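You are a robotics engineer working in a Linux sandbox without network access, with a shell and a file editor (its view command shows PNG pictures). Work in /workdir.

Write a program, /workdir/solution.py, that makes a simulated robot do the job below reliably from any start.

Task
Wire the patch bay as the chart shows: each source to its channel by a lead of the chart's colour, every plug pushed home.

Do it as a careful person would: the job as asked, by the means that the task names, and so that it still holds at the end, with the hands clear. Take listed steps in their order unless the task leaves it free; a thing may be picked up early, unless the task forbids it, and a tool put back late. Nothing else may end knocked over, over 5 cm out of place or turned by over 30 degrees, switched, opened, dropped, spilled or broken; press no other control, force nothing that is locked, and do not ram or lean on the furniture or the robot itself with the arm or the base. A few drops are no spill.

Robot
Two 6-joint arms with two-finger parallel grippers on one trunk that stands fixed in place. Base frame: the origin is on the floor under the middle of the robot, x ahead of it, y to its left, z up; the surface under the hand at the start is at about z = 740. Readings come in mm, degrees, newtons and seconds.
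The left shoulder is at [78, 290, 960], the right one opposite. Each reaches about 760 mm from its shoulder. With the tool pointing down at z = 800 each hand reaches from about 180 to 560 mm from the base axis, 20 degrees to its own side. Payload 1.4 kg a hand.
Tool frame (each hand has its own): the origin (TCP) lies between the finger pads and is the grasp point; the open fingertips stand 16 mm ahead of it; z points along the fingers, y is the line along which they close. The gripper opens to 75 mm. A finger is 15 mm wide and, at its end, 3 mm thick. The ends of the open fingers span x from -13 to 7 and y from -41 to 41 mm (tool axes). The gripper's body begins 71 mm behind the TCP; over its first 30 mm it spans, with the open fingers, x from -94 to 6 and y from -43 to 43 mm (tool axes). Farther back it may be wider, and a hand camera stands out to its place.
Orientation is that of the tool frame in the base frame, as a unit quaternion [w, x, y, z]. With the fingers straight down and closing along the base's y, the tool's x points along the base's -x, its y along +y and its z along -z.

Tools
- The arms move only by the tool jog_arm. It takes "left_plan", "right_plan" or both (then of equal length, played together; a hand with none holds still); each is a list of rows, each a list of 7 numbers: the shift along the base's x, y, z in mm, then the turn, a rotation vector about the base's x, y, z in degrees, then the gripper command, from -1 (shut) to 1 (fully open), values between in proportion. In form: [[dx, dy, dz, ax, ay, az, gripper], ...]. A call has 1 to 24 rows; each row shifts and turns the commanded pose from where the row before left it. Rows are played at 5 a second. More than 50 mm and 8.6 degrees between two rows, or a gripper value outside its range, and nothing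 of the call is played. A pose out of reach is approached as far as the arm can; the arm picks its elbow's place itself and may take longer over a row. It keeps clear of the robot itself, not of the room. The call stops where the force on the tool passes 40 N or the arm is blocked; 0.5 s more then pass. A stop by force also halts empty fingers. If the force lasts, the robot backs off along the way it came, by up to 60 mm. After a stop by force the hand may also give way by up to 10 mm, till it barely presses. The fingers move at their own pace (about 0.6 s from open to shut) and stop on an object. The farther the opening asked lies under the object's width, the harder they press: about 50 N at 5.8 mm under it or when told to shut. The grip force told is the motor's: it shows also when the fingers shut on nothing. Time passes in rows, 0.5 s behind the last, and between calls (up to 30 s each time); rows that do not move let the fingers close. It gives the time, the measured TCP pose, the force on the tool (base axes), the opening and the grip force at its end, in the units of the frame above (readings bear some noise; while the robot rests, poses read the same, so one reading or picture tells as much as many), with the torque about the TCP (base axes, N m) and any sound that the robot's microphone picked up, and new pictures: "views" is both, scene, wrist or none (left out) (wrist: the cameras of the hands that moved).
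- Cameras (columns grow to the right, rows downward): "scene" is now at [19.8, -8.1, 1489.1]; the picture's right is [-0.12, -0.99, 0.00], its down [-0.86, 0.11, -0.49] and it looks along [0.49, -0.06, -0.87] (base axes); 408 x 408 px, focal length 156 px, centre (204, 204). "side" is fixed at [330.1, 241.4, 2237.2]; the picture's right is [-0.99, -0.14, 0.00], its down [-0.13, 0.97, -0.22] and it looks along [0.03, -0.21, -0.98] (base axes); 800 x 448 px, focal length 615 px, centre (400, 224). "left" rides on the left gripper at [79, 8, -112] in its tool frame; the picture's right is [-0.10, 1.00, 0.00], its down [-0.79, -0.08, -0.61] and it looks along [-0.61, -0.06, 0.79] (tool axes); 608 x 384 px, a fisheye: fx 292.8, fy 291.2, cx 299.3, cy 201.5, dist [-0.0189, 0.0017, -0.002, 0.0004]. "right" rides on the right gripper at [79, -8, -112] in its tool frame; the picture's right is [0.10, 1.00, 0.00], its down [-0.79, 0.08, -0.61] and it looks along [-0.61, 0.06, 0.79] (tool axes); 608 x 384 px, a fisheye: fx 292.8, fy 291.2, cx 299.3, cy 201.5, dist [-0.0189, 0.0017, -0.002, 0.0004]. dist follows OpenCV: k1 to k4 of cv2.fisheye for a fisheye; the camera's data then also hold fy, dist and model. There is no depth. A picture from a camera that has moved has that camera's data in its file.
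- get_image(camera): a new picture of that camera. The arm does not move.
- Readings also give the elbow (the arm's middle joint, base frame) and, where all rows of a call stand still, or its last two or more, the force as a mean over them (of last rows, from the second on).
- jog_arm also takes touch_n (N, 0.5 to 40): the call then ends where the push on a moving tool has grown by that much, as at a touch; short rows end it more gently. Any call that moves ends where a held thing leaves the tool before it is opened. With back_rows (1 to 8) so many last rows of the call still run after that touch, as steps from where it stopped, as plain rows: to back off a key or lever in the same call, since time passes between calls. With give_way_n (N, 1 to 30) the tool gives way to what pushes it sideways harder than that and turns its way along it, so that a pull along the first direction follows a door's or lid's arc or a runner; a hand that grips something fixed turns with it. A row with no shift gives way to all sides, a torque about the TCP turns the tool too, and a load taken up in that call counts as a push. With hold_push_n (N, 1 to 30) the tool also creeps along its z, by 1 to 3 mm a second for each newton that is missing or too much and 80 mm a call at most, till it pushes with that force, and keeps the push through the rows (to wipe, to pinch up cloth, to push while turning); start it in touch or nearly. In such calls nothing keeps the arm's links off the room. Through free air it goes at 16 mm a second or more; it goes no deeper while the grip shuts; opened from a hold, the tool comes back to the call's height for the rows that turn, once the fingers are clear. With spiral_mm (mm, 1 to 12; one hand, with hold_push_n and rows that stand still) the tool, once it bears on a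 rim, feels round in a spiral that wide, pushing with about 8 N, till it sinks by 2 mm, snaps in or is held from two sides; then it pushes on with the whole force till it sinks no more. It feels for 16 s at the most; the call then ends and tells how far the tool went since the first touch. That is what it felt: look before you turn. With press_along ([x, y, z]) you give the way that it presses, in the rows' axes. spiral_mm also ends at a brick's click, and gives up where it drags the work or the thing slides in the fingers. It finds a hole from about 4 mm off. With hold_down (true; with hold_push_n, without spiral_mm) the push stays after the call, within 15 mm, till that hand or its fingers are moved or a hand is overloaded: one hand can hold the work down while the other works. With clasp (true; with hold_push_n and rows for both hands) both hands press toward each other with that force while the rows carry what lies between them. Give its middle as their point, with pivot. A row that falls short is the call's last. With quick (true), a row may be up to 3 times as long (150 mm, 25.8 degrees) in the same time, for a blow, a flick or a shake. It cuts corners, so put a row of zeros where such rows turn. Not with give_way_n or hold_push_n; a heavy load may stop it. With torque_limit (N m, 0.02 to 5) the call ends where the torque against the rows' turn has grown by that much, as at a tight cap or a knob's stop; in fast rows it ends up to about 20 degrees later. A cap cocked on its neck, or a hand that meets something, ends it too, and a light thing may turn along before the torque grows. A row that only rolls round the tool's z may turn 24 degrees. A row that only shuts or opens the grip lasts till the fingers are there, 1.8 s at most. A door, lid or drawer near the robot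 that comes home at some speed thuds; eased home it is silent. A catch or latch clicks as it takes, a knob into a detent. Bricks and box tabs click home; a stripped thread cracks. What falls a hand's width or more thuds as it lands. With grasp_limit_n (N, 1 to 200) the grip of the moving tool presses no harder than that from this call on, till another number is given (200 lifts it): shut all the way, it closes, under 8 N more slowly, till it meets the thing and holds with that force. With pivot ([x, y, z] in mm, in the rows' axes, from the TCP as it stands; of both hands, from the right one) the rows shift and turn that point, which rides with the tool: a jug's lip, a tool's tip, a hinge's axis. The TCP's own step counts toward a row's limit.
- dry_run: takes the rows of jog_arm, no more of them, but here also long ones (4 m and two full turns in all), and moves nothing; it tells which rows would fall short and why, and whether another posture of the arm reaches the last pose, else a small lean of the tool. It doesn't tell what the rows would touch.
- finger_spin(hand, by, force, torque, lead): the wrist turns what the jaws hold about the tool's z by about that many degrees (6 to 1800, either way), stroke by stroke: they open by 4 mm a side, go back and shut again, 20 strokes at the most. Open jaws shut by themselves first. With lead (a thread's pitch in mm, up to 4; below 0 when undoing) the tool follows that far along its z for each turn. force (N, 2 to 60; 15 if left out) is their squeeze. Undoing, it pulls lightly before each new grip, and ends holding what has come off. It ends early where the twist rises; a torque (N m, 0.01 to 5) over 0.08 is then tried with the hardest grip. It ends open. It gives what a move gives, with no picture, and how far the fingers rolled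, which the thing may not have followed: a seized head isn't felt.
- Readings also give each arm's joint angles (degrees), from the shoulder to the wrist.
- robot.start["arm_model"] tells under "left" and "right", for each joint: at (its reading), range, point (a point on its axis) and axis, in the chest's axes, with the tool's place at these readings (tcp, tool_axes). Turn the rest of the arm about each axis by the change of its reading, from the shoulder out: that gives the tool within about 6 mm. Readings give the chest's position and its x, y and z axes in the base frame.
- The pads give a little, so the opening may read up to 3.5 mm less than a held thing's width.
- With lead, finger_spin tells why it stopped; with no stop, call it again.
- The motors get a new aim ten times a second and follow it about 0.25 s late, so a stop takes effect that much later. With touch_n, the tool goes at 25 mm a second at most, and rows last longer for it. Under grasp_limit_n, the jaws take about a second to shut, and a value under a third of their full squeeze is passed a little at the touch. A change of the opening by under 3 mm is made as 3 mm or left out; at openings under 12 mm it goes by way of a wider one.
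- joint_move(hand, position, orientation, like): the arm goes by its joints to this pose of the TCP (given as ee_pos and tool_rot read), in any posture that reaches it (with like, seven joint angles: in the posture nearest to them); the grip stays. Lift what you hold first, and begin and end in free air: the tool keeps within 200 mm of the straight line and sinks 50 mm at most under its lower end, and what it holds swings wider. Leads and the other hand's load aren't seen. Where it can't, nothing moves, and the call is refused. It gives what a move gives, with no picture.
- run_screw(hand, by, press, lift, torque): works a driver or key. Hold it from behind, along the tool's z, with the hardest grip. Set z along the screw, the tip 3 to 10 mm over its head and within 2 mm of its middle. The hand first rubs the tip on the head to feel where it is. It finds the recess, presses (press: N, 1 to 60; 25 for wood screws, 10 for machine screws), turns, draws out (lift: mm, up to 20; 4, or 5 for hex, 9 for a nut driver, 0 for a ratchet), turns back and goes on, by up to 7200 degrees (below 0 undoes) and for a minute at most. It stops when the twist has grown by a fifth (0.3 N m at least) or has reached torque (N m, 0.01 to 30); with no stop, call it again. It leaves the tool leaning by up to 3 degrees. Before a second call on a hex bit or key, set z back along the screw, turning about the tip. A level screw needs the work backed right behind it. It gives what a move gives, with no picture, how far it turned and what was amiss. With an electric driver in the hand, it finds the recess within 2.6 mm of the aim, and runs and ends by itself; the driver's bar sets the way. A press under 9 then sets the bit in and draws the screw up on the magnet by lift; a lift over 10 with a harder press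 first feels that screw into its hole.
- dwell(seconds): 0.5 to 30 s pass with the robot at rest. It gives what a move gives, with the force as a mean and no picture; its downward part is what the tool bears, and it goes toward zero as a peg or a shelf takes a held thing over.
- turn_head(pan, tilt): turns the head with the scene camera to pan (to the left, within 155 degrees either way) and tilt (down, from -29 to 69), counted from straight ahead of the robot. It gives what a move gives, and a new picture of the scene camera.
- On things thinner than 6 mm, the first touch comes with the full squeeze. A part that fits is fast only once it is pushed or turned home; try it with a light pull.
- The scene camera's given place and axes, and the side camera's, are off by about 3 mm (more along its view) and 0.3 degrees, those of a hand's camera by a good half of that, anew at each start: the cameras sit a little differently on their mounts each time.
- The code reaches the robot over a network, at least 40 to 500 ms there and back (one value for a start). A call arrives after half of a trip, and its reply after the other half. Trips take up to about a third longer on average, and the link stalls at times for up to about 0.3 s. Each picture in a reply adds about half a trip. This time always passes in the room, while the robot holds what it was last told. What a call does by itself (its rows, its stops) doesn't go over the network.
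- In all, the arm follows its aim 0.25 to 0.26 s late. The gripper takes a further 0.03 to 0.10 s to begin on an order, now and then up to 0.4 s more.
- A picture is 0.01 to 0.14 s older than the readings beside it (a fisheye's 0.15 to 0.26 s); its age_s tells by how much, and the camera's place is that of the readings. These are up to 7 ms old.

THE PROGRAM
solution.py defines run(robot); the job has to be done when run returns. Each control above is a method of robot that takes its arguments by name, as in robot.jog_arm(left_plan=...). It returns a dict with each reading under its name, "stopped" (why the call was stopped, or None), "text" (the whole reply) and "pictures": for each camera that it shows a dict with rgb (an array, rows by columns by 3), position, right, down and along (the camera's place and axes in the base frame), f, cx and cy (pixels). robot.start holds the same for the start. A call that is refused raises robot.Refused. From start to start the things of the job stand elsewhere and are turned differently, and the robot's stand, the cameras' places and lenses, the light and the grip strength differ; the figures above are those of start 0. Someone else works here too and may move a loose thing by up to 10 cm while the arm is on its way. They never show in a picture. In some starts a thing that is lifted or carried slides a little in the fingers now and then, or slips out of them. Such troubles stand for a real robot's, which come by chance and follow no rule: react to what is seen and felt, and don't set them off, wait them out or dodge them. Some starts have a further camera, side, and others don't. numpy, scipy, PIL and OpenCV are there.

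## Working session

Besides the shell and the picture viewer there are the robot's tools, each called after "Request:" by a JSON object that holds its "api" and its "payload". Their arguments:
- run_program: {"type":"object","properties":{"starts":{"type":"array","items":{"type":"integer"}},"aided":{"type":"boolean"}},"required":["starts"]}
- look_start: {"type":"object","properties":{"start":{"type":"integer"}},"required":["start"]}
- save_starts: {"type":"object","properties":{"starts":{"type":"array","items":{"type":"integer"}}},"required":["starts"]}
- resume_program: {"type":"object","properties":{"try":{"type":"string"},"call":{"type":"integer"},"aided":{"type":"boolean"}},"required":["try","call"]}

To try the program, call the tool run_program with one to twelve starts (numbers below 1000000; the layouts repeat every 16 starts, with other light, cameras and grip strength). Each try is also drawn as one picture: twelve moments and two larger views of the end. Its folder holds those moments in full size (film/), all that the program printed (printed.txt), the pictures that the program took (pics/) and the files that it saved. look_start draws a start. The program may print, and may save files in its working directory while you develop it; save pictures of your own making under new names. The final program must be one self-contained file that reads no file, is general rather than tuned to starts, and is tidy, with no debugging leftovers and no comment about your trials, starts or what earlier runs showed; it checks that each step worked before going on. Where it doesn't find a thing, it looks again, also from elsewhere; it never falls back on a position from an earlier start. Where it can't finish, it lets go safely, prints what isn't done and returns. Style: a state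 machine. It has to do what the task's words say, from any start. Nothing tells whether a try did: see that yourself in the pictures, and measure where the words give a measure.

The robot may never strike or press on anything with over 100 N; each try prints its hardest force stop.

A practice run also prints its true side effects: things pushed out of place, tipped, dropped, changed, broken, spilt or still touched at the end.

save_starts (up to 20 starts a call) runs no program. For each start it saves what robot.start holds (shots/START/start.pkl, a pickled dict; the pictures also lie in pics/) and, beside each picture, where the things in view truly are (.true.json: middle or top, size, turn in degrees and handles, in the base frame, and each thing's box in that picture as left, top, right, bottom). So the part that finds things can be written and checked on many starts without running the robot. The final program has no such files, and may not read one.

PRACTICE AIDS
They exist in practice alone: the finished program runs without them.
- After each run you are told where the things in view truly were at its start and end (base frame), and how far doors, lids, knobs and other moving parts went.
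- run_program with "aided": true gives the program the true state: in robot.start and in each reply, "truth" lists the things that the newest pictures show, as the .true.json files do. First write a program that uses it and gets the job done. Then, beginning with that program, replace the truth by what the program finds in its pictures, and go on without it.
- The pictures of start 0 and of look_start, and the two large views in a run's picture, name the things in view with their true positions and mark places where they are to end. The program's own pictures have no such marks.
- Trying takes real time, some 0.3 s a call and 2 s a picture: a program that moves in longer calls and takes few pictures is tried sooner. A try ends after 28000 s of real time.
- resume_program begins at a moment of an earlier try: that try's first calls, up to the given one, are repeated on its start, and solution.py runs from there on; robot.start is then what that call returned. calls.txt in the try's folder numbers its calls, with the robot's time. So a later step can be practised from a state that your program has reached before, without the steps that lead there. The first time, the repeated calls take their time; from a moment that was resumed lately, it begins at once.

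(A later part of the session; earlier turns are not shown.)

```bash
cd /workdir && cat src/b_arm.py src/h_cell.py
```

```text
# ---------------------------------------------------------------------------
# Arms
# ---------------------------------------------------------------------------

class Setback(Exception):
    """A step did not work; the job looks again and plans anew."""


class Snag(Setback):
    """A hand has caught a cord that holds it back."""


class Chain:
    """An arm's kinematics, from the model that the robot gives."""

    USED = [0, 1, 3, 4, 5, 6]       # of the seven angles in a reading, one never moves

    def __init__(self, start, hand):
        model = start["arm_model"][hand]
        chest = Frame(start["chest position"], np.array(start["chest axes"], float).T)
        self.zero = np.array(model["at"], float)[self.USED]
        self.low, self.high = np.array(model["range"], float)[self.USED].T
        self.points = chest(model["point"])[self.USED]
        self.hinges = unit(np.array(model["axis"], float)[self.USED] @ chest.axes.T)
        u, _, v = np.linalg.svd(chest.axes @ np.array(model["tool_axes"], float).T)
        self.tool = Frame(chest(model["tcp"]), u @ v)

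    def links(self, joints):
        """The tool's pose, and each joint's point and axis."""
        rotation, shift = np.eye(3), np.zeros(3)
        points, hinges = np.empty((6, 3)), np.empty((6, 3))
        for i in range(6):
            points[i], hinges[i] = rotation @ self.points[i] + shift, rotation @ self.hinges[i]
            step = turn(hinges[i] * (joints[i] - self.zero[i]))
            rotation, shift = step @ rotation, step @ (shift - points[i]) + points[i]
        return Frame(shift, rotation) @ self.tool, points, hinges

    def pose(self, joints):
        return self.links(joints)[0]

    def jacobian(self, joints, point=None):
        """Shift of a point on the tool (mm) and turn of the tool (degrees) per degree of each joint."""
        tool, points, hinges = self.links(joints)
        lever = (tool.origin if point is None else point) - points
        return np.vstack([np.radians(np.cross(hinges, lever).T), hinges.T])

    def solve(self, pose):
        """Joint angles, elbow up, for a tool pose; None if it is too far. Limits are not checked.

        The first joint swings the arm's plane, the next three bend in it, and the last two meet
        in the wrist, so the angles follow in closed form.
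        """
        def swing(hinge, a, b):
            return np.degrees(np.arctan2(hinge @ np.cross(a, b), a @ b - (a @ hinge) * (b @ hinge)))

        p, h, change = self.points, self.hinges, pose @ self.tool.inverse
        wrist = p[5] + h[5] * ((p[4] - p[5]) @ h[5])
        goal = change(wrist)
        first = swing(h[0], wrist - p[0], goal - p[0])
        back = turn(-first * h[0])
        rotation, goal = back @ change.axes, back @ (goal - p[0]) + p[0]
        last = rotation @ h[5]
        if abs(last @ h[1]) > 0.9995:
            return None
        sideways = unit(np.cross(last, h[1])) * np.sign(np.cross(h[5], h[1]) @ h[4])
        pitch = swing(h[1], h[4], sideways)
        level = turn(pitch * h[1])
        fifth = swing(h[4], h[5], level.T @ last)
        sixth = swing(h[5], h[4], (level @ turn(fifth * h[4])).T @ rotation @ h[4])
        upper, fore, reach = (v - h[1] * (v @ h[1]) for v in (
            p[2] - p[1], p[3] - p[2], goal - level @ (wrist - p[3]) - p[1]))
        cosine = (reach @ reach - upper @ upper - fore @ fore) / (2 * np.linalg.norm(upper) * np.linalg.norm(fore))
        if abs(cosine) > 1:
            return None
        bend = swing(h[1], upper, fore)
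        third = np.sign(bend) * np.degrees(np.arccos(cosine)) - bend
        second = swing(h[1], upper + turn(third * h[1]) @ fore, reach)
        senses = np.sign(h[1:4] @ h[1])
        return wrap(self.zero + [first, *(senses * [second, third, pitch - second - third]), fifth, sixth])

    def polish(self, joints, pose):
        """Joint angles that meet a pose exactly, from angles that nearly do."""
        for _ in range(2):
            tool = self.pose(joints)
            error = np.concatenate([pose.origin - tool.origin, turn_vector(pose.axes @ tool.axes.T)])
            joints = joints + np.linalg.lstsq(self.jacobian(joints), error, rcond=1e-4)[0]
        return joints


def gap(a, b):
    """Distance (mm) and angle (degrees) between two poses."""
    return np.linalg.norm(b.origin - a.origin), np.linalg.norm(turn_vector(b.axes @ a.axes.T))


class Arm:
    """One soft arm, steered in joint angles so that friction, backlash and give can be made up for."""

    STIFFNESS = np.array([80.0, 80.0, 80.0, 10.0, 10.0, 10.0])      # N m per radian
    FRICTION = np.array([0.48, 1.1, 0.88, 0.8, 0.64, 0.54])         # degrees that a moving joint lags
    BACKLASH = np.array([0.15, 0.1, 0.05, 0.55, 0.6, 1.4])          # degrees that a link trails its motor
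    FOLDING = np.array([0.0, -0.5, 1.0, -0.5, 0.0, 0.0])            # how the joints turn as the arm draws straight back
    MARGINS = np.array([[4.0, 4.0, 30.0, 4.0, 6.0, 4.0],            # degrees kept from the joints' lower limits
                        [4.0, 4.0, 10.0, 4.0, 6.0, 4.0]])           # and from their upper ones
    LAST_ROOM = -2.5                                                # how far corrections may eat into them
    CORD_REACH = 220.0                                              # a caught cord is taut before a hand has gone so far
    MOST_LAG = (176.0, 34.0)                                        # a little more counts as a blocked arm
    GIRTHS = np.repeat([68.0, 68.0, 52.0, 40.0, 52.0], 6)           # room that the robot keeps round the skeleton

    def __init__(self, robot, hand):
        self.robot, self.hand, self.side = robot, hand, 1 if hand == "left" else -1
        self.fellow = None          # the other arm
        self.chain = Chain(robot.start, hand)
        self.offsets = np.zeros(6)
        self.lags = np.array([-self.FRICTION, self.FRICTION])
        self.aim = self.reading = self.chain.polish(self.chain.zero, self.read_pose(robot.start))
        self.sense = np.zeros(6)
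        self.force = 0.0
        self.trail = []             # the aims since the fingers were down among the cords, while one may hang on them
        self.opening = self.width = robot.start[hand + "_grip_width"]
        self.mount = None
        self.view = None
        self.gripped = None         # where a plug was meant to sit in the fingers, in the tool's frame
        self.held = None            # where it was last seen to sit

    # -- where the arm is

    def read_pose(self, reply):
        w, x, y, z = reply[self.hand + "_tool_rot"]
        return Frame(reply[self.hand + "_ee_pos"], Rotation.from_quat([x, y, z, w]).as_matrix())

    @property
    def joints(self):
        """The best guess of the true joint angles."""
        return self.reading + self.offsets - self.BACKLASH * np.tanh((self.aim - self.reading) / 0.3)

    @property
    def pose(self):
        return self.chain.pose(self.joints)

    def room(self, pose):
        """Degrees that all joints have to spare in a pose; below zero if it lies beyond the arm.

        Each 2 mm between the hand's camera and the robot's own stand count as a degree.
        """
        joints = self.chain.solve(pose)
        if joints is None:
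            return -90.0
        joints, (x, _, z) = joints - self.offsets, pose(CAMERA)
        spare = np.array([joints - self.chain.low, self.chain.high - joints]) - self.MARGINS
        return float(min(spare.min(), (x - np.interp(z, (880, 910), (202, 158))) / 2))

    def solve(self, pose, spare=0.0):
        """True joint angles for a pose, or None if it lies beyond the arm."""
        return self.chain.polish(self.chain.solve(pose), pose) if self.room(pose) > spare else None

    def nearest(self, pose):
        """True joint angles that come as close to a pose as the arm can."""
        def miss(joints):
            tool = self.chain.pose(joints)
            return np.concatenate([tool.origin - pose.origin, 2 * turn_vector(tool.axes @ pose.axes.T)])

        low, high = [self.chain.low, self.chain.high] + self.offsets + [[1], [-1]] * (self.MARGINS + self.LAST_ROOM)
        return least_squares(miss, self.joints, bounds=(np.minimum(low, self.joints - 0.1), np.maximum(high, self.joints + 0.1))).x

    @property
    def strained(self):
        """Whether something pulls on the hand; the soft wrist tells of a sideways pull sooner than the force does."""
        return self.force > 12.5 or self.force > 6 and abs(self.aim - self.reading)[4] > 5.5

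    def radial(self, point):
        """The yaw in which the arm reaches a point without turning its wrist."""
        return yaw_of(point - self.chain.points[0])

    def skeleton(self, joints):
        """Points along the forearm, the hand and the camera's bracket."""
        pose, (_, _, elbow, pitch, _, wrist), _ = self.chain.links(joints)
        palm = pose([-30, 0, -60])
        ends = ((elbow, pitch), (pitch, wrist), (wrist, palm), (palm, pose.origin), (wrist, pose(CAMERA)))
        return np.vstack([np.linspace(a, b, 6) for a, b in ends])

    def distance(self, joints, others):
        """How much room is left between this arm and its fellow."""
        return (cdist(self.skeleton(joints), self.fellow.skeleton(others)) - np.add.outer(self.GIRTHS, self.GIRTHS)).min()

    def give(self, joints, force, point=None):
        """Degrees by which the motors must aim past the joints to bear with a pure force on a point of the tool."""
        return np.degrees(np.degrees(self.chain.jacobian(joints, point)[:3]).T @ force / 1000 / self.STIFFNESS)

    def way(self, direction):
        """Degrees of each joint per mm of straight travel."""
        return np.linalg.solve(self.chain.jacobian(self.joints), np.concatenate([unit(direction), np.zeros(3)]))

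    # -- talking to the robot

    def take(self, reply):
        """Note what a reply tells of this arm. After a stop, both arms aim at where they are."""
        read = self.read_pose(reply)
        self.reading = self.chain.polish(np.array(reply[self.hand + "_joint angles"], float)[Chain.USED], read)
        self.width = reply[self.hand + "_grip_width"]
        self.force = np.linalg.norm(reply[self.hand + "_wrist_force"])
        if reply["stopped"]:
            self.aim = self.reading
        picture = reply["pictures"].get(self.hand)
        if picture is not None:
            if self.mount is None:
                u, _, v = np.linalg.svd(np.array([picture[k] for k in ("right", "down", "along")], float).T)
                self.mount = read.inverse @ Frame(picture["position"], u @ v)
            self.view = View(picture, self.pose @ self.mount)
            self.view.mask_hand(self.mount, self.width)

    def send(self, aims, look):
        """Play one call, with a row for each aim."""
        aims = [self.aim] + aims
        poses, grip = [self.chain.pose(aim) for aim in aims], float(np.clip(self.opening / 37.5 - 1, -1, 1))
        rows = [[*np.round([*(b.origin - a.origin), *turn_vector(b.axes @ a.axes.T)], 6).tolist(), grip]
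                for a, b in zip(poses, poses[1:])]
        reply = self.robot.jog_arm(**{self.hand + "_plan": rows}, **({"views": "wrist"} if look else {}))
        self.aim = aims[-1]
        short = re.search(r"out of reach.*\(row (\d+): ([^;]*); short by ([\d.]+) mm", reply["text"])
        if short:
            row = int(short[1])
            missing = min(float(short[3]) / (gap(poses[row - 1], poses[row])[0] + 1e-6), 1)
            self.aim = aims[row] + missing * (aims[row - 1] - aims[row])
        self.take(reply)
        self.fellow.take(reply)
        if short and not reply["stopped"] and not np.any(np.array(rows)[:, :6]):        # it has only given up a strain
            self.aim = self.chain.polish(self.aim, Frame(poses[-1].origin, self.chain.pose(self.reading).axes))
        elif reply["stopped"] or short:
            raise Setback(f"the {self.hand} arm: {reply['stopped'] or short[2]}")

    def play(self, aims, rest=1, look=False, opening=None):
        """Send the motors through these aims, one a row, and wait `rest` rows."""
        if opening is not None:
            self.opening = opening
        rows = [self.aim]
        for aim in aims:
            distance, angle = gap(self.chain.pose(rows[-1]), self.chain.pose(aim))
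            rows += list(np.linspace(rows[-1], aim, int(max(distance / 44, angle / 7.5)) + 2)[1:])
        rows = rows[1:] + rows[-1:] * (rest + look)
        calls = -(-len(rows) // 24)
        for call in range(calls):
            self.send(rows[call * len(rows) // calls:(call + 1) * len(rows) // calls], look and call == calls - 1)

    def trim(self, lag, spread):
        """In free air the motors lag by about so much; take anything more as an error in the reckoned aim.

        A nearly straight arm tells only of a gross error along its length; gives whether the whole aim was checked.
        """
        bent = self.reading[2] > self.chain.low[2] + 55
        error, allowed = self.aim - self.reading - lag, self.FRICTION * (spread if bent else 3.5)
        error -= np.clip(error, -allowed, allowed)
        self.aim = self.aim - (error if bent else error[2] * self.FOLDING)
        return bent

    def grip(self, opening, look=False):
        self.play([], rest=4, look=look, opening=opening)

    # -- moving

    def paced(self, path, speed):
        """Joint angles along a path, one set a row, easing in and out."""
        poses = [self.chain.pose(joints) for joints in path]
        costs = [max(distance / speed, angle / min(7.0, speed / 4), np.abs(b - a).max() / 9)
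                 for (distance, angle), a, b in zip(map(gap, poses, poses[1:]), path, path[1:])]
        marks = np.concatenate([[0], np.cumsum(costs)])
        count = int(np.ceil(marks[-1])) + 2
        paces = np.minimum(np.minimum(np.arange(1, count + 1) / 2, (np.arange(count, 0, -1) / 3) ** 1.5), 1)
        stations = np.cumsum(paces) / paces.sum() * marks[-1]
        return np.array([np.interp(stations, marks, column) for column in np.transpose(path)]).T

    def aims_for(self, targets):
        """Motor aims that bring the links to these true angles against friction and backlash."""
        aims, here = [], self.joints
        for target in targets:
            moving = np.abs(target - here) > 0.04
            self.sense = np.where(moving, np.sign(target - here), self.sense)
            here = np.where(moving, target, here)
            lag = np.where(self.sense > 0, self.lags[1], self.lags[0]) * np.abs(self.sense)
            aims.append(target - self.offsets + self.sense * self.BACKLASH + lag)
        return aims

    def line(self, start, end):
        """Joint angles along a straight line, leaving out what is beyond reach on the way."""
        first, last = angles_of(start.axes), angles_of(end.axes)
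        count = int(max(np.linalg.norm(end.origin - start.origin) / 25, np.abs(last - first).max() / 8)) + 1
        poses = [Frame(start.origin + share * (end.origin - start.origin), attitude(*(first + share * (last - first))))
                 for share in np.linspace(0, 1, count + 1)[1:]]
        return [self.solve(pose, self.LAST_ROOM) for pose in poses if self.room(pose) > self.LAST_ROOM]

    def feel_way(self, aims, **options):
        """Play aims; if the hand is then held back, take it back along its trail."""
        self.play(aims, **options)
        self.trail += aims
        if self.strained:
            self.play([])
        if self.strained:
            trail, self.trail = self.trail, self.trail[:1]
            self.play(trail[::-1])
            raise Snag(f"the {self.hand} hand has caught a cord")
        if gap(self.chain.pose(self.trail[0]), self.chain.pose(self.aim))[0] > self.CORD_REACH:
            self.trail = []

    def follow(self, *poses, speed=40.0, **options):
        """Go in straight lines through poses, as far as they are within reach; in short steps while a cord may catch."""
        path = [self.joints] * 2
        for start, end in zip((self.pose,) + poses, poses):
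            path += self.line(start, end)
        if self.room(poses[-1]) <= self.LAST_ROOM:
            path.append(self.nearest(poses[-1]))
        aims = self.aims_for(self.paced(path, speed))
        while self.trail:
            places = np.array([self.chain.pose(aim).origin for aim in [self.aim] + aims])
            count = max(np.sum(np.cumsum(np.linalg.norm(np.diff(places, axis=0), axis=1)) < 62), 1)
            if count >= len(aims) - 1:
                return self.feel_way(aims, **options)
            self.feel_way(aims[:count], rest=0)
            aims = aims[count:]
        self.play(aims, **options)

    def move(self, *poses, **options):
        """Follow poses to the last one, which has to be within reach."""
        if self.room(poses[-1]) < self.LAST_ROOM:
            raise Setback(f"the {self.hand} arm can't reach {np.round(poses[-1].origin)}")
        self.follow(*poses, **options)

    def settle(self, pose, direction, run=8.0, **options):
        """Come to a pose exactly, by a run-up in which every joint already turns as it will next."""
        target, self.trail = self.solve(pose, self.LAST_ROOM), []
        if target is None:
            raise Setback(f"the {self.hand} arm can't reach {np.round(pose.origin)}")
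        way = np.linalg.solve(self.chain.jacobian(target), np.concatenate([unit(direction), np.zeros(3)]))
        sense = np.where(way < 0, -1.0, 1.0)
        back = target - run * way - sense * (0.1 + 0.3 * self.FRICTION + 0.3 * self.BACKLASH)
        there = list(self.paced([self.joints, back], 25.0)[1:])
        ahead = [back + share * (target - back) for share in (0.0, 0.35, 0.65, 0.85, 0.95, 1.0)]
        self.play(self.aims_for(there + ahead), **options)
        if self.trim(sense * self.FRICTION, 1.0):
            self.lags[(sense > 0).astype(int), np.arange(6)] = self.aim - self.reading

    def bounded(self, give):
        """As much of a give as the robot allows."""
        here = self.chain.pose(self.reading)
        for share in 0.985 ** np.arange(90):
            aim = self.reading + share * give
            if (np.all(np.array(gap(here, self.chain.pose(aim))) < self.MOST_LAG)
                    and np.all((aim > self.chain.low + 2) & (aim < self.chain.high - 2))):
                break
        return share * give

    def press(self, force, point, advance=0.0, wiggle=0.0, rows=4, **options):
        """Bear with a pure force on a point of the tool, expecting it to yield by `advance` mm.

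        With a wiggle, the tool then circles about that point by so many degrees, which frees a canted pin.
        """
        way = self.way(force)
        give = self.bounded(self.give(self.joints, force, point) + advance * way + np.where(way > 0, self.lags[1], self.lags[0]))
        aims = list(np.linspace(self.aim, self.reading + give, rows + 1)[1:])
        if wiggle:
            across = unit(np.cross(UP, force))
            turns = np.hstack([np.zeros((2, 3)), wiggle * np.array([across, np.cross(unit(force), across)])])
            swings = np.linalg.solve(self.chain.jacobian(self.joints, point), turns.T)
            aims += [self.reading + self.bounded(give + size * swings @ heading(45 * row)[:2])
                     for row, size in enumerate([0.5] + [1] * 8 + [0.5, 0])]
        self.play(aims, **options)

    def relax(self, **options):
        """Stop bearing on anything."""
        for rows in (5, 1):
            self.play(np.linspace(self.aim, self.reading, rows + 1)[1:], **(options if rows == 1 else {"rest": 0}))


# ---------------------------------------------------------------------------
# The work place: both arms, and what they have seen of it
# ---------------------------------------------------------------------------

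class Cell:
    """Moves the arms about without hitting anything and keeps track of the bay."""

    SAFE_Z = TABLE_Z + 165.0
    # Camera places in the bay's frame, where along the front each looks, and the hand's roll.
    BAY_VIEWS = {
        "right": (((-200, -130, 165), -110, 0), ((-230, -270, 220), -40, 12), ((-250, 40, 300), -70, -12),
                  ((-200, 90, 165), 100, 0)),
        "left": (((-230, 320, 220), 80, -12), ((-230, 370, 180), 60, 8), ((-250, 210, 300), 130, 12),
                 ((-200, 150, 165), 110, 0))}

    def __init__(self, robot):
        self.left, self.right = Arm(robot, "left"), Arm(robot, "right")
        self.left.fellow, self.right.fellow = self.arms = (self.right, self.left)
        self.panel = Panel()
        self.bay = Frame([480.0, -100.0, TABLE_Z], np.eye(3))
        self.aside = set()
        self.leads = []             # what lies on the table
        self.filled = {}            # the colour of the plug in each jack that has one

    def obstacles(self, jacks=()):
        """Boxes, in the bay's frame, round the bay, the chart, the plugs in their jacks and those to come."""
        boxes = [((0, -BAY_LENGTH / 2, -20), (BAY_DEPTH, BAY_LENGTH / 2, BAY_HEIGHT)),
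                 ((125, -218, -20), (380, 240, 170)), ((180, -218, -20), (380, 240, 345))]
        return np.array(boxes + [((-62, y - 8, -20), (0, y + 8, z + 8)) for _, y, z in JACKS[[*self.filled, *jacks]]], float)

    def hand_clearance(self, pose, jacks=()):
        """How far a hand in a pose keeps from the obstacles."""
        return box_clearance((self.bay.inverse @ pose)(HAND), self.obstacles(jacks)).min()

    def travel(self, arm, pose, height=SAFE_Z, alone=True, **options):
        """Go to a pose over the top of things, and round the front of the chart."""
        if alone:
            self.step_aside(arm.fellow)
        self.aside.discard(arm.hand)

        def exit_from(end):
            x, y, z = end.origin
            limit = self.bay([-40, 0, 0])[0]
            return [Frame([stop, y, max(z, height)], end.axes) for stop in ([x, limit] if x > limit else [x])]

        near = np.linalg.norm((pose.origin - arm.pose.origin)[:2]) < 60
        stops = exit_from(arm.pose)[:1] + exit_from(pose)[:1] if near else exit_from(arm.pose) + exit_from(pose)[::-1]
        arm.move(*stops, pose, **options)
        arm.trim(0.0, 3.5)

    @staticmethod
    def rest_pose(arm):
        return Frame([300, arm.side * 480, 1010], attitude(arm.side * 15, 15))

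    def step_aside(self, arm):
        if arm.hand not in self.aside:
            self.travel(arm, self.rest_pose(arm), alone=False, rest=0)
            self.aside.add(arm.hand)

    @staticmethod
    def gaze(camera, target, roll=0.0):
        """A tool pose that puts the camera at a place and shows the target just clear of the fingertips."""
        ray = np.asarray(target, float) - camera
        axes = attitude(yaw_of(ray), np.degrees(np.arctan2(np.hypot(*ray[:2]), -ray[2])) - 17.0, roll)
        return Frame(camera - axes @ CAMERA, axes)

    def look_from(self, arm, pose):
        """A picture from a pose, with the fingers shut; None if the pose is out of reach."""
        if arm.solve(pose) is None:
            return None
        self.travel(arm, pose, look=True, opening=1.0)
        return arm.view

    def find_bay(self):
        """Look for the bay's front from several places until both its ends show."""
        for arm, y, z in ((self.right, -130, 980), (self.right, -250, 1020), (self.left, 60, 1000), (self.right, -60, 900)):
            view = self.look_from(arm, self.gaze(np.array([215.0, y, z]), [480, y, TABLE_Z + 40]))
            if view is None:
                continue
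            guesses = self.panel.search(view, Frame([480, y, TABLE_Z], np.eye(3)), range(-120, 121, 15),
                                        range(-20, 21, 5), (-5, -2.5, 0, 2.5, 5), (42, 240))
            bay, agreeing = self.panel.best_fit(view, guesses[:6])
            columns = np.round([patch[1] / JACK_PITCH - 0.5 for patch in self.panel.patches])[agreeing]
            if len(agreeing) >= 12 and columns.min() <= 0 and columns.max() >= COLUMNS - 1:
                self.bay = upright(bay)
                return
        raise Setback("the patch bay wasn't found")

    def calibrate(self):
        """Look at the bay from many poses, to learn its front and the arms' true joint angles."""
        sightings, views = [], []
        for arm in self.arms:
            for camera, along, roll in self.BAY_VIEWS[arm.hand]:
                view = self.look_from(arm, self.gaze(self.bay(camera), self.bay([0, along, 50]), roll))
                if view is None:
                    continue
                guesses = self.panel.search(view, self.bay, range(-30, 31, 15), (-6, -3, 0, 3, 6), (-4, -2, 0, 2, 4), (42, 60))
                bay, agreeing = self.panel.best_fit(view, guesses[:4])
                if len(agreeing) >= 8:
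                    sightings.append((arm, arm.joints - arm.offsets, arm.pose.inverse @ bay))
                    views.append((view, bay))
        if min(sum(sighting[0] is arm for sighting in sightings) for arm in self.arms) < 2:
            raise Setback("the bay's front showed in too few pictures")
        self.bay, misses = calibrate(self.arms, sightings, self.bay)
        if np.median(misses) > 8 or np.sum(misses > 20) > 1:
            raise Setback("the pictures of the bay disagree")
        self.panel.learn([pair for pair, miss in zip(views, misses) if miss < 20])
        return misses

    def chart_views(self):
        for arm, camera in ((self.right, (-170, -20, 400)), (self.right, (-130, -110, 370)), (self.left, (-150, 190, 400))):
            view = self.look_from(arm, self.gaze(self.bay(camera), self.bay([200, 0, 260])))
            if view is not None:
                yield view

    def survey(self, point, arm=None, yaw=0.0, height=310.0):
        """Look at the table round a point, as steeply from above as an arm allows, and note what lies there."""
        arms = sorted(self.arms, key=lambda other: (other is not arm, -other.side * point[1]))
        for tilts, arm, share in itertools.product(((-10, -5, 0, 5), (10, 15, 20, 25, 30)), arms, (0.0, 0.5, 1.0)):
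            for tilt in tilts:
                facing = yaw + share * (arm.radial(point) - yaw)
                camera = point * [1, 1, 0] + (TABLE_Z + height) * UP - height * np.tan(np.radians(tilt + 16)) * heading(facing)
                axes = attitude(facing, tilt)
                pose = Frame(camera - axes @ CAMERA, axes)
                if self.hand_clearance(pose) > 30 and self.look_from(arm, pose) is not None:
                    self.note(arm.view)
                    return

    def note(self, view):
        """Bring the list of leads up to date with a picture."""
        def missing(plug):
            around = plug.centre + 35 * np.array([heading(yaw) for yaw in range(0, 360, 45)])
            return table_shows(view, self.bay, around, 48.0).all() and not any(lead.has(plug) for lead in seen)

        seen = [lead for lead in find_leads(view, self.bay) if lead.slant < 52]
        self.leads = [lead for lead in self.leads if lead.jack is not None or not any(map(missing, lead.plugs))]
        for lead in seen:
            same = [old for old in self.leads if old not in seen and old.matches(lead)]
            if not any(old.jack is not None or len(old.plugs) > len(lead.plugs) or old.slant + 12 < lead.slant > 40
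                       for old in same):
                self.leads = [old for old in self.leads if old not in same] + [lead]

    def half_plugged(self, jack, plug):
        """The lead that runs from a jack to a plug on the table."""
        return Lead(plug.colour, [plug], cord_between(plug, jack_plug(self.bay, jack, plug.colour)), jack)

    def loop(self, wire):
        """The lead of a finished wire."""
        return Lead(wire.colour, [], cord_between(*(jack_plug(self.bay, jack, wire.colour) for jack in wire.jacks)))
```

```bash
cd /workdir && awk -F'[[ ]' '$2>=205 && $2<=224' runs/027_start2/out.txt | cut -c1-330; echo; awk -F'[[ ]' '$2>=24 && $2<=34' runs/027_start3/out.txt | cut -c1-330
```

```text
[205 616s]   r pick_state/pick/follow [341.6 -64.7 777.1] [51.4 48.8 -0.3] lag [ 0.4 -1.3 -0.3  1.2  0.8  0.8] F [-0.4, -0.8, -4.6] w 28.2   
[206 618s]   r pick_state/pick/shut_at/settle [341.5 -63.6 771.4] [51.4 48.1 -0.3] lag [-0.2  1.   0.6 -1.2 -0.4  1. ] F [0.6, 0.7, 2.0] w 28.2   
[207 620s]   r pick/shut_at/move/follow [338.7 -61.8 758.4] [50.2 47.6  1.3] lag [ 0.2  2.3 -0.7 -3.2  0.7  0.2] F [-5.9, -6.9, 13.1] w 28.2   
[208 621s]   r pick_state/pick/shut_at/press [339.1 -59.7 760. ] [49.1 47.9  2.6] lag [ 0.3  1.6 -0.4  0.   0.9 -0.5] F [-4.4, -5.3, 10.1] w 28.2   
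[209 622s]   r pick_state/pick/shut_at/grip [343.8 -61.8 760.9] [48.3 48.3  1.3] lag [ 0.3  1.6 -0.4  0.3  0.  -0.3] F [-2.37, -3.14, 5.87] w 12.2 PIC  
[209 622s] BOTTOM [-4.6  1.  -1.5] pitch -5.8 yaw 0.8 q 0.51 slid -3.9
[210 625s]   r pick_state/pick/follow/feel_way [347.4 -55.3 800.1] [51.  47.9 -0.1] lag [ 0.3 -1.5 -0.8  1.  -0.6 -0.6] F [0.01, 0.03, -4.24] w 12.2 PIC  
[210 625s] PICKED blue [345.8 -56.8 747.7] 51 (48, 0, 0.0) w 12.2 [ 0.  -4.  -6.4] pitch -17.6 yaw 0.2 q 0.73 bite 3.6
[210 625s] STATE shift_state
[211 630s]   r carry/move/follow/feel_way [356.1 -49.1 853. ] [51.1 50.7 -0.8] lag [ 0.4 -0.9 -0.4  3.  -0.3 -0.5] F [-0.3, -0.7, -2.1] w 12.2   
[212 631s]   r carry/move/follow/feel_way [357.  -52.6 910.6] [49.3 51.2 -0.6] lag [-0.3 -0.7 -0.6  2.7  0.7  0.9] F [-0.7, -0.4, -2.7] w 12.2   
[213 632s]   r carry/move/follow/feel_way [360.1 -59.2 965.7] [46.1 52.2 -0.2] lag [-0.5 -0.6 -0.9  2.6  0.8  0.8] F [-1.2, 1.1, -3.4] w 12.2   
[214 633s]   r carry/move/follow/feel_way [ 366.2  -65.6 1022.9] [42.6 53.2  0. ] lag [-0.4 -0.9 -0.6  2.1  0.8  0.8] F [0.0, 1.2, -2.5] w 12.2   
[215 637s]   r shift_state/carry/move/follow [ 467.7 -294.8 1083.6] [ 0.3 53.6 -0.2] lag [-0.4  0.5  0.7 -2.2  0.6  1.2] F [0.6, 0.1, 1.2] w 12.2   
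[216 640s]   r shift_state/carry/move/follow [ 471.6 -299.1 1082. ] [-0.8 54.6  0.3] lag [-0.3  0.6  0.6 -1.2  0.6  0.6] F [-0.1, 0.5, 1.71] w 12.2   
[217 644s]   r shift_state/lay/move/follow [ 388.  -170.3  943.5] [15.6 56.   0.5] lag [ 0.2  0.5  0.6 -2.3  1.   0.5] F [0.9, -0.3, 1.9] w 12.2   
[218 647s]   r shift_state/lay/move/follow [364.2 -49.7 801.7] [26.6 59.1  0.1] lag [ 0.2  1.1 -0.6 -2.2  0.6  0.7] F [-1.4, -2.1, 3.0] w 12.2   
[219 649s]   r shift_state/put_down/move/follow [365.7 -53.3 764.6] [26.8 58.6 -1.8] lag [-0.4  5.  -1.  -6.6  0.6 -0.6] F [-0.6, 0.2, 4.3] w 12.2  stopped in row 6 (right hand): the force on the tool passed its limit at 40 N (the readings are from after the stop); the commanded pose is now the measured one 
[219 649s] PRINT SHIFT: the right arm: stopped in row 6 (right hand): the force on the tool passed its limit at 40 N (the readings are from after the stop); the commanded pose is now the measured one
[219 649s] STATE recover_state
[220 651s]   r recover_state/relax [365.6 -53.3 764.7] [26.8 58.7 -1.7] lag [-0.  0. -0.  0. -0. -0.] F [-0.72, 0.37, 4.53] w 12.2   
[221 652s]   r recover_state/relax [365.6 -53.3 764.6] [26.8 58.6 -1.8] lag [0. 0. 0. 0. 0. 0.] F [-1.4, -0.3, 3.6] w 12.2   
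[222 654s]   r drop_gently/put_down/move/follow [339.5 -52.4 761. ] [18.9 61.4  0.8] lag [ 0.3  1.2 -0.6 -0.2  0.1  0.7] F [-2.1, -3.1, 6.9] w 12.2   
[223 655s]   r recover_state/drop_gently/put_down [340.  -51.7 761.9] [18.1 61.7  1.5] lag [-0.   0.1  0.  -0.  -0.2  0.1] F [-0.8, -0.6, 1.9] w 12.2   
[224 656s]   r recover_state/drop_gently/put_down/grip [340.4 -52.2 762.3] [18.3 61.7  1.3] lag [ 0.1  0.1 -0.  -0.  -0.1  0.2] F [0.05, 0.16, 0.98] w 26.2   

[24 106s]   l pick_state/travel/move/follow [543.1 270.7 800.8] [-85.1  47.8   0.4] lag [-0.4  1.2  0.8 -0.9 -0.9 -0.3] F [-0.14, -0.46, 1.86] w 28.0 PIC  
[25 108s]   l pick_state/pick/shut_at/settle [536.7 276.  771.3] [-84.9  47.8   0.2] lag [ 0.4  1.3  0.5 -0.4 -0.8  0.5] F [-0.3, 1.1, 1.1] w 28.0   
[26 110s]   l pick/shut_at/move/follow [534.7 276.3 759.5] [-84.3  49.1  -0.5] lag [-0.2  1.9  0.1 -1.  -0.1 -0.8] F [-3.3, -0.6, 3.9] w 28.1   
[27 111s]   l pick_state/pick/shut_at/press [534.8 273.  760.5] [-84.7  49.8  -0.4] lag [ 0.1  1.9  0.8 -0.7  1.7 -0.4] F [-1.5, -0.4, 4.1] w 28.0   
[28 112s]   l pick_state/pick/shut_at/grip [534.4 273.1 760.3] [-84.6  49.7  -0.5] lag [ 0.1  2.   0.7 -0.7  1.6 -0.5] F [-1.55, 0.09, 5.51] w 12.5 PIC  
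[28 112s] BOTTOM [-2.3 -0.3 -2.7] pitch -5.8 yaw -0.2 q 0.76 slid -1.6
[29 114s]   l pick_state/pick/follow/feel_way [535.8 269.5 777.9] [-84.7  49.2  -0.2] lag [ 0.4 -1.2 -1.1  1.2  0.9  0.6] F [-0.3, 1.6, -1.6] w 12.0   
[30 115s]   l pick_state/pick/follow/feel_way [535.2 265.8 797.5] [-84.8  48.1  -1.1] lag [ 0.3 -1.9 -0.4  0.3  0.7  0.5] F [-0.3, 0.35, -2.34] w 12.0 PIC  
[30 115s] PICKED red [537.9 263.1 747.5] -85 (48, 0, 0.0) w 12.0 [-2.7 -0.3 -2.6] pitch -5.9 yaw -0.4 q 0.76 bite 5.1
[30 115s] STATE shift_state
[30 115s] PRINT SHIFT: the left arm can't lift the lead there
[30 115s] STATE recover_state
[31 121s]   l recover_state/relax [533.2 266.8 796.7] [-84.4  47.5  -2.1] lag [ 0.1 -0.1  0.  -0.  -0.   0.1] F [0.5, -0.4, -0.4] w 12.0   
[32 122s]   l recover_state/relax [533.1 266.5 796.9] [-83.8  47.6  -2.6] lag [ 0.  -0.   0.   0.   0.  -0.1] F [1.6, 0.8, 0.4] w 12.0   
[33 126s]   l drop_gently/put_down/move/follow [355.5 272.9 763.4] [-78.6  51.1  -1.2] lag [-0.   1.8  0.8 -2.3  1.1 -0.9] F [-2.2, 1.9, 10.1] w 12.0   
[34 126s]   l recover_state/drop_gently/put_down [357.7 274.2 762.9] [-79.   50.8  -0. ] lag [ 0.   0.2 -0.2  0.1  0.1 -0.2] F [-0.9, 1.3, 2.8] w 12.0   
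```

```bash
cd /workdir && cat src/a_base.py src/g_grip.py; cat work/ed.py work/mk.py
```

```text
import collections
import enum
import functools
import itertools
import re

import cv2
import numpy as np
from scipy.optimize import least_squares, linear_sum_assignment
from scipy.spatial.distance import cdist
from scipy.spatial.transform import Rotation

# ---------------------------------------------------------------------------
# Sizes of the things, in mm
# ---------------------------------------------------------------------------

TABLE_Z = 740.0
COLUMNS = 9
JACK_PITCH = 44.0
JACK_RING_RADIUS = 8.0
ROW_HEIGHTS = (70.0, 34.0)          # sources above, channels below
BAY_DEPTH, BAY_LENGTH, BAY_HEIGHT = 110.0, 428.0, 99.0
# Bay frame: origin at the foot of the front's middle, x into the bay, z up.
JACKS = np.array([[0.0, (COLUMNS // 2 - column) * JACK_PITCH, height]
                  for height in ROW_HEIGHTS for column in range(COLUMNS)])

PLUG_RADIUS = 7.0
PLUG_HALF = 17.0                    # half the length of the coloured body
PIN_LENGTH = 30.0
BOOT_LENGTH = 12.0
BOOT_RADII = (4.0, 2.8)
CORD_LENGTH = 270.0
CORD_RADIUS = 2.3
COLOURS = ("red", "blue", "yellow")

UP = np.array([0.0, 0.0, 1.0])
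NOWHERE = np.zeros((0, 3))                  # no points at all
CAMERA = np.array([79.0, 0.0, -112.0])      # in the tool's frame


# ---------------------------------------------------------------------------
# Geometry
# ---------------------------------------------------------------------------

def unit(v):
    v = np.asarray(v, float)
    return v / np.maximum(np.linalg.norm(v, axis=-1, keepdims=True), 1e-9)


def turn(vector):
    """Rotation matrix of a rotation vector in degrees."""
    return cv2.Rodrigues(np.radians(np.asarray(vector, float)))[0]


def turn_vector(matrix):
    return np.degrees(Rotation.from_matrix(matrix).as_rotvec())


def heading(yaw):
    return np.array([np.cos(np.radians(yaw)), np.sin(np.radians(yaw)), 0.0])


def yaw_of(v):
    return float(np.degrees(np.arctan2(v[1], v[0])))


def wrap(angle):
    return (angle + 180.0) % 360.0 - 180.0


def attitude(yaw, tilt, roll=0.0):
    """Tool axes: fingers down, swung forward by tilt, leant right by roll, turned by yaw."""
    return turn([0, 0, yaw]) @ turn([roll, 0, 0]) @ turn([0, -tilt, 0]) @ np.diag([-1.0, 1.0, -1.0])


def angles_of(rotation):
    """The yaw, tilt and roll of an attitude."""
    yaw, roll, pitch = Rotation.from_matrix(rotation @ np.diag([-1.0, 1.0, -1.0])).as_euler("ZXY", degrees=True)
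    return np.array([yaw, -pitch, roll])


class Frame:
    """A rigid pose: maps points of its own axes into those of its parent."""

    def __init__(self, origin, axes):
        self.origin, self.axes = np.array(origin, float), np.array(axes, float)

    def __call__(self, points):
        return np.asarray(points, float) @ self.axes.T + self.origin

    def __matmul__(self, other):
        return Frame(self(other.origin), self.axes @ other.axes)

    @property
    def inverse(self):
        return Frame(-self.axes.T @ self.origin, self.axes.T)

    def nudged(self, shift, rotation=(0, 0, 0), about=None):
        """Turned about a point (the origin unless given) and shifted, both in the parent's axes."""
        about, step = self.origin if about is None else about, turn(rotation)
        return Frame(about + step @ (self.origin - about) + shift, step @ self.axes)


def sample(image, uv):
    """Bilinear samples of an image at any array of pixel positions."""
    flat = np.nan_to_num(uv.reshape(-1, 2), nan=-9.0).astype(np.float32)
    count = len(flat)
    flat = np.pad(flat, ((0, -count % 512), (0, 0))).reshape(-1, 512, 2)
    out = cv2.remap(image, flat, None, cv2.INTER_LINEAR, borderMode=cv2.BORDER_REPLICATE)
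    return out.reshape((-1,) + image.shape[2:])[:count].reshape(uv.shape[:-1] + image.shape[2:])


class View:
    """A hand camera's picture and the camera's pose (axes: right, down, along)."""

    def __init__(self, picture, camera):
        self.rgb = np.asarray(picture["rgb"])
        self.focal = np.array([picture["f"], picture.get("fy", picture["f"])], float)
        self.centre = np.array([picture["cx"], picture["cy"]], float)
        self.dist = np.array(picture["dist"], float)
        self.camera = camera
        self.layers = {}

    def placed(self, camera):
        """The same picture with another camera pose."""
        other = object.__new__(View)
        other.__dict__.update(self.__dict__, camera=camera)
        return other

    def mask_hand(self, mount, opening):
        """Note which pixels show the room: those inside the lens's circle and off the long, black fingers."""
        height, width = self.rgb.shape[:2]
        grid = np.stack(np.meshgrid(np.arange(width), np.arange(height)), -1)
        hand, half = np.zeros((height, width), np.uint8), opening / 2
        fingers = ((9, half + 7, 20), (-9, half + 7, 20), (9, half + 34, -45), (-94, half + 34, -50))
        for part in (fingers, ((9, 54, -52), (9, 60, -110), (-94, 54, -52))):
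            corners = self.placed(mount).project([(x, side * y, z) for side in (-1, 1) for x, y, z in part])
            cv2.fillConvexPoly(hand, cv2.convexHull(np.round(corners).astype(np.int32)), 1)
        shade = cv2.morphologyEx(cv2.blur(self.rgb.max(-1), (3, 3)), cv2.MORPH_CLOSE, np.ones((41, 1)))
        dark = hand * (shade < 1.5 * np.percentile(shade[hand > 0], 40) + 18)
        lens = np.linalg.norm((grid - self.centre) / self.focal, axis=-1) < 1.02
        self.layers["clear"] = np.float32(lens & (cv2.dilate(dark, np.ones((5, 3))) == 0))

    def _stretch(self, theta):
        t, k = theta * theta, self.dist
        return 1 + t * (k[0] + t * (k[1] + t * (k[2] + t * k[3])))

    def project(self, points):
        local = (np.asarray(points, float) - self.camera.origin) @ self.camera.axes
        radius = np.maximum(np.hypot(local[..., 0], local[..., 1]), 1e-9)
        theta = np.minimum(np.arctan2(radius, local[..., 2]), 1.7)
        return self.centre + self.focal * local[..., :2] * (theta * self._stretch(theta) / radius)[..., None]

    def rays(self, uv):
        xy = (np.asarray(uv, float) - self.centre) / self.focal
        bent = np.maximum(np.linalg.norm(xy, axis=-1), 1e-9)
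        theta = bent
        for _ in range(5):
            theta = bent / self._stretch(theta)
        local = np.concatenate([xy * (np.sin(theta) / bent)[..., None], np.cos(theta)[..., None]], -1)
        return local @ self.camera.axes.T

    def shows(self, uv, margin=3):
        """Which pixel positions lie in the picture and inside the lens's circle."""
        height, width = self.rgb.shape[:2]
        return ((uv[..., 0] > margin) & (uv[..., 0] < width - 1 - margin)
                & (uv[..., 1] > margin) & (uv[..., 1] < height - 1 - margin)
                & (np.linalg.norm((uv - self.centre) / self.focal, axis=-1) < 1.02))

    def clear(self, uv):
        """Which pixel positions show the room rather than the gripper."""
        return self.shows(uv) & (sample(self.layers["clear"], uv) > 0.99)

    def layer(self, name):
        """Brightness, how strongly each pixel has one of the leads' colours, or whether it lies at any of them."""
        if name not in self.layers:
            smooth = cv2.GaussianBlur(self.rgb.astype(np.float32), (0, 0), 0.6)
            r, g, b = cv2.split(smooth)
            self.layers.update(
                grey=(r + g + b) / 3,
                red=(r - np.maximum(g, b)) / (r + g + 24),
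                blue=(b - r) / (b + r + 24),
                yellow=(g - b) / (g + b + 24) - 1.5 * np.maximum((r - g) / (r + g + 24) - 0.2, 0))
            strongest = np.max([self.layers[colour] for colour in COLOURS], 0)
            self.layers["coloured"] = cv2.dilate(np.float32(strongest > 0.22), np.ones((5, 5)))
        return self.layers[name]

    def open_to(self, colour, uv):
        """Which pixel positions keep off the leads of the other colours, which may hide a plug."""
        if "other than " + colour not in self.layers:
            others = np.max([self.layer(other) for other in COLOURS if other != colour], 0)
            self.layers["other than " + colour] = cv2.dilate(np.float32(others > 0.38), np.ones((7, 7)))
        return sample(self.layers["other than " + colour], uv) < 0.5

    def chroma(self, colour):
        """A colour difference that is zero for greys; unlike a ratio, it keeps edges where they are."""
        if "chroma " + colour not in self.layers:
            r, g, b = cv2.split(cv2.GaussianBlur(self.rgb.astype(np.float32), (0, 0), 0.6))
            self.layers.update({"chroma red": r - g, "chroma blue": b - r, "chroma yellow": g - b})
        return self.layers["chroma " + colour]


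# ---------------------------------------------------------------------------
# Grips, and the room that a hand needs
# ---------------------------------------------------------------------------

PLUGGING_TILT = 42.0                # the hand leans back over the cord, so that it can push
FINGER_ENDS = np.array([(x, y, 16.0) for x in (-13, 7) for y in (-10, 10)])
HAND = np.array(
    [(x, side * half, z) for side in (-1, 0, 1) for z, half, front, back in (
        (16, 17, -13, 7), (-15, 26, -42, 7), (-48, 38, -73, 7), (-71, 45, -94, 6), (-110, 52, -94, 6), (-200, 52, -94, 0))
     for x in np.linspace(front, back, 4)]
    + [(x, y, z) for x in (40, 75, 103) for y in (-32, 0, 32) for z in (-135, -95)], float)


class Grip:
    """How the hand stands to a plug that lies on the table; with a swing, the plug turns as the fingers shut."""

    def __init__(self, tilt, roll, swing):
        self.tilt, self.roll, self.swing = tilt, roll, swing
        self.askew = abs(wrap(2 * swing) / 2)
        self.opening = 14 + 14 / np.cos(np.radians(self.askew)) + 20 * np.tan(np.radians(self.askew))
        self.cost = (roll / 11) ** 2 + (self.askew / 26) ** 2
        axes = attitude(swing, tilt, roll)
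        depth = ((FINGER_ENDS @ axes.T)[:, 2].min() + PLUG_RADIUS) / np.cos(np.radians(roll))
        ahead = np.array([9, 3, 7]) @ np.cos(np.radians([90 - tilt, tilt, swing]))
        self.tool = Frame(-turn([0, 0, swing]) @ turn([roll, 0, 0]) @ [ahead, 0, depth], axes)

    def on(self, plug):
        return Frame(plug.centre, turn([0, 0, plug.yaw])) @ self.tool

    def held(self, colour):
        """Where the plug will sit in the tool's frame."""
        return Plug(colour, np.zeros(3), heading(self.swing + 180 * (abs(self.swing) > 90))).moved(self.tool.inverse)


SWINGS = range(-50, 51, 10)
PLUGGING_GRIPS = sorted((Grip(PLUGGING_TILT, roll, swing) for roll in range(-14, 15, 7) for swing in SWINGS),
                        key=lambda grip: grip.cost)
PLAIN_GRIPS = sorted((Grip(tilt, roll, wrap(swing + flip)) for tilt in (20, 5, 35, 48) for flip in (0, 180)
                      for roll in range(-28, 29, 7) for swing in SWINGS), key=lambda grip: grip.cost)
USUAL_HOLD = PLUGGING_GRIPS[0].held("red")
# Where a plug is, in the tool's frame, when the fingers stand just behind its body.
REAR_HOLD = Plug("red", [PLUG_HALF + 21, 0, 1.5], heading(0)).moved(Frame(np.zeros(3), attitude(0, PLUGGING_TILT)).inverse)


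def pose_for(held, goal, roll=0.0):
    """The tool pose that brings a held plug to a goal, with the hand leaning right by a roll about the plug."""
    def axes(axis, side):
        side = unit(side - axis * (side @ axis))
        return np.column_stack([axis, side, np.cross(axis, side)])

    rotation = max((axes(goal.axis, sense * np.cross(UP, goal.axis)) @ axes(held.axis, np.array([0.0, 1, 0])).T
                    for sense in (1, -1)), key=lambda rotation: -rotation[2, 2])
    rotation = turn(roll * goal.axis) @ rotation
    return Frame(goal.centre - rotation @ held.centre, rotation)


def bite(held):
    """How far the fingers' ends reach past a held plug's axis."""
    return ((FINGER_ENDS - held.centre) @ unit(UP - held.axis * held.axis[2])).max()


def hanging_tip(held, axes):
    """Where, from the TCP, the tip of a held lead's other plug hangs."""
    radius, leaving = 55.0, -axes @ held.axis
    rise = np.arcsin(leaving[2])
    drop = CORD_LENGTH + radius * (np.cos(rise) - np.pi / 2 - rise) + BOOT_LENGTH + 2 * PLUG_HALF + PIN_LENGTH
    return axes @ held.boot + (48 + 16 * leaving[2]) * unit(leaving * [1, 1, 0]) - drop * UP


def cord_between(first, second):
    """Points along a cord that joins two plugs in one bow."""
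    t = np.linspace(0, 1, 28)[:, None]
    for handle in range(210, 0, -10):
        inner = [(plug.boot - handle * plug.axis) * [1, 1, 0] + TABLE_Z * UP for plug in (first, second)]
        curve = (1 - t) ** 3 * first.boot + 3 * t * (1 - t) * ((1 - t) * inner[0] + t * inner[1]) + t ** 3 * second.boot
        if np.linalg.norm(np.diff(curve, axis=0), axis=1).sum() < CORD_LENGTH:
            break
    return curve


def bow_behind(plug, bend):
    """The cord and the other plug of a lead that lies behind a plug, a little slack, in an even bow of so many degrees."""
    steps = np.array([heading(plug.yaw + 180 + share * bend) for share in np.linspace(0, 1, 25)])
    cord = plug.boot + np.cumsum(steps, 0) * (CORD_LENGTH - 20) / len(steps)
    return cord, Plug(plug.colour, cord[-1] + (BOOT_LENGTH + PLUG_HALF) * steps[-1], steps[-1])


def box_clearance(points, boxes):
    """How far points keep from boxes (pairs of corners); below zero inside."""
    beyond = np.maximum(boxes[:, 0] - points[..., None, :], points[..., None, :] - boxes[:, 1])
    return np.where(beyond.max(-1) > 0, np.linalg.norm(np.maximum(beyond, 0), axis=-1), beyond.max(-1)).min(-1)


def finger_clearance(plug, grip, points):
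    """How far points on the table keep from the place where the open fingers come down."""
    local = (points - plug.centre) @ turn([0, 0, plug.yaw + grip.swing])
    half = grip.opening / 2 + 4
    return box_clearance(local, np.array([[[-18, -half, -50], [12, half, 50]]])).min(initial=99.0)
def sub(f,a,b,n=1):
    s=open(f).read(); assert s.count(a)>=1,(f,a); open(f,'w').write(s.replace(a,b,n))
def between(f,a,b,new):
    s=open(f).read(); i=s.index(a); j=s.index(b,i) if b else len(s); open(f,'w').write(s[:i]+new+s[j:])
A,B,C,D,E_,F,G,H,I,J,K=['/workdir/src/'+n+'.py' for n in 'a_base b_arm c_plug d_bay e_table f_chart g_grip h_cell i_fitter j_plan k_job'.split()]
import sys,pickle,glob,base64
s=''.join(open(f).read() for f in sorted(glob.glob('/workdir/src/[a-y]_*.py')))
s+=open('/workdir/work/dev.py').read()
for f in sys.argv[1:]:
    if ':' in f:
        name,call=f.split(':'); g={}; exec(open('/workdir/work/dbg.py').read(),g)
        r=[r for r in g['load'](name) if r['kind']=='state' and r['call']<=int(call)][-1]; print('resume at call',r['call'])
        s+='\nRESUME=%r\nCALL[0]=%d\n'%(base64.b64encode(r['blob']),r['call'])
    else: s+=open(f).read()
open('/workdir/solution.py','w').write(s); print('built',len(s))
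```

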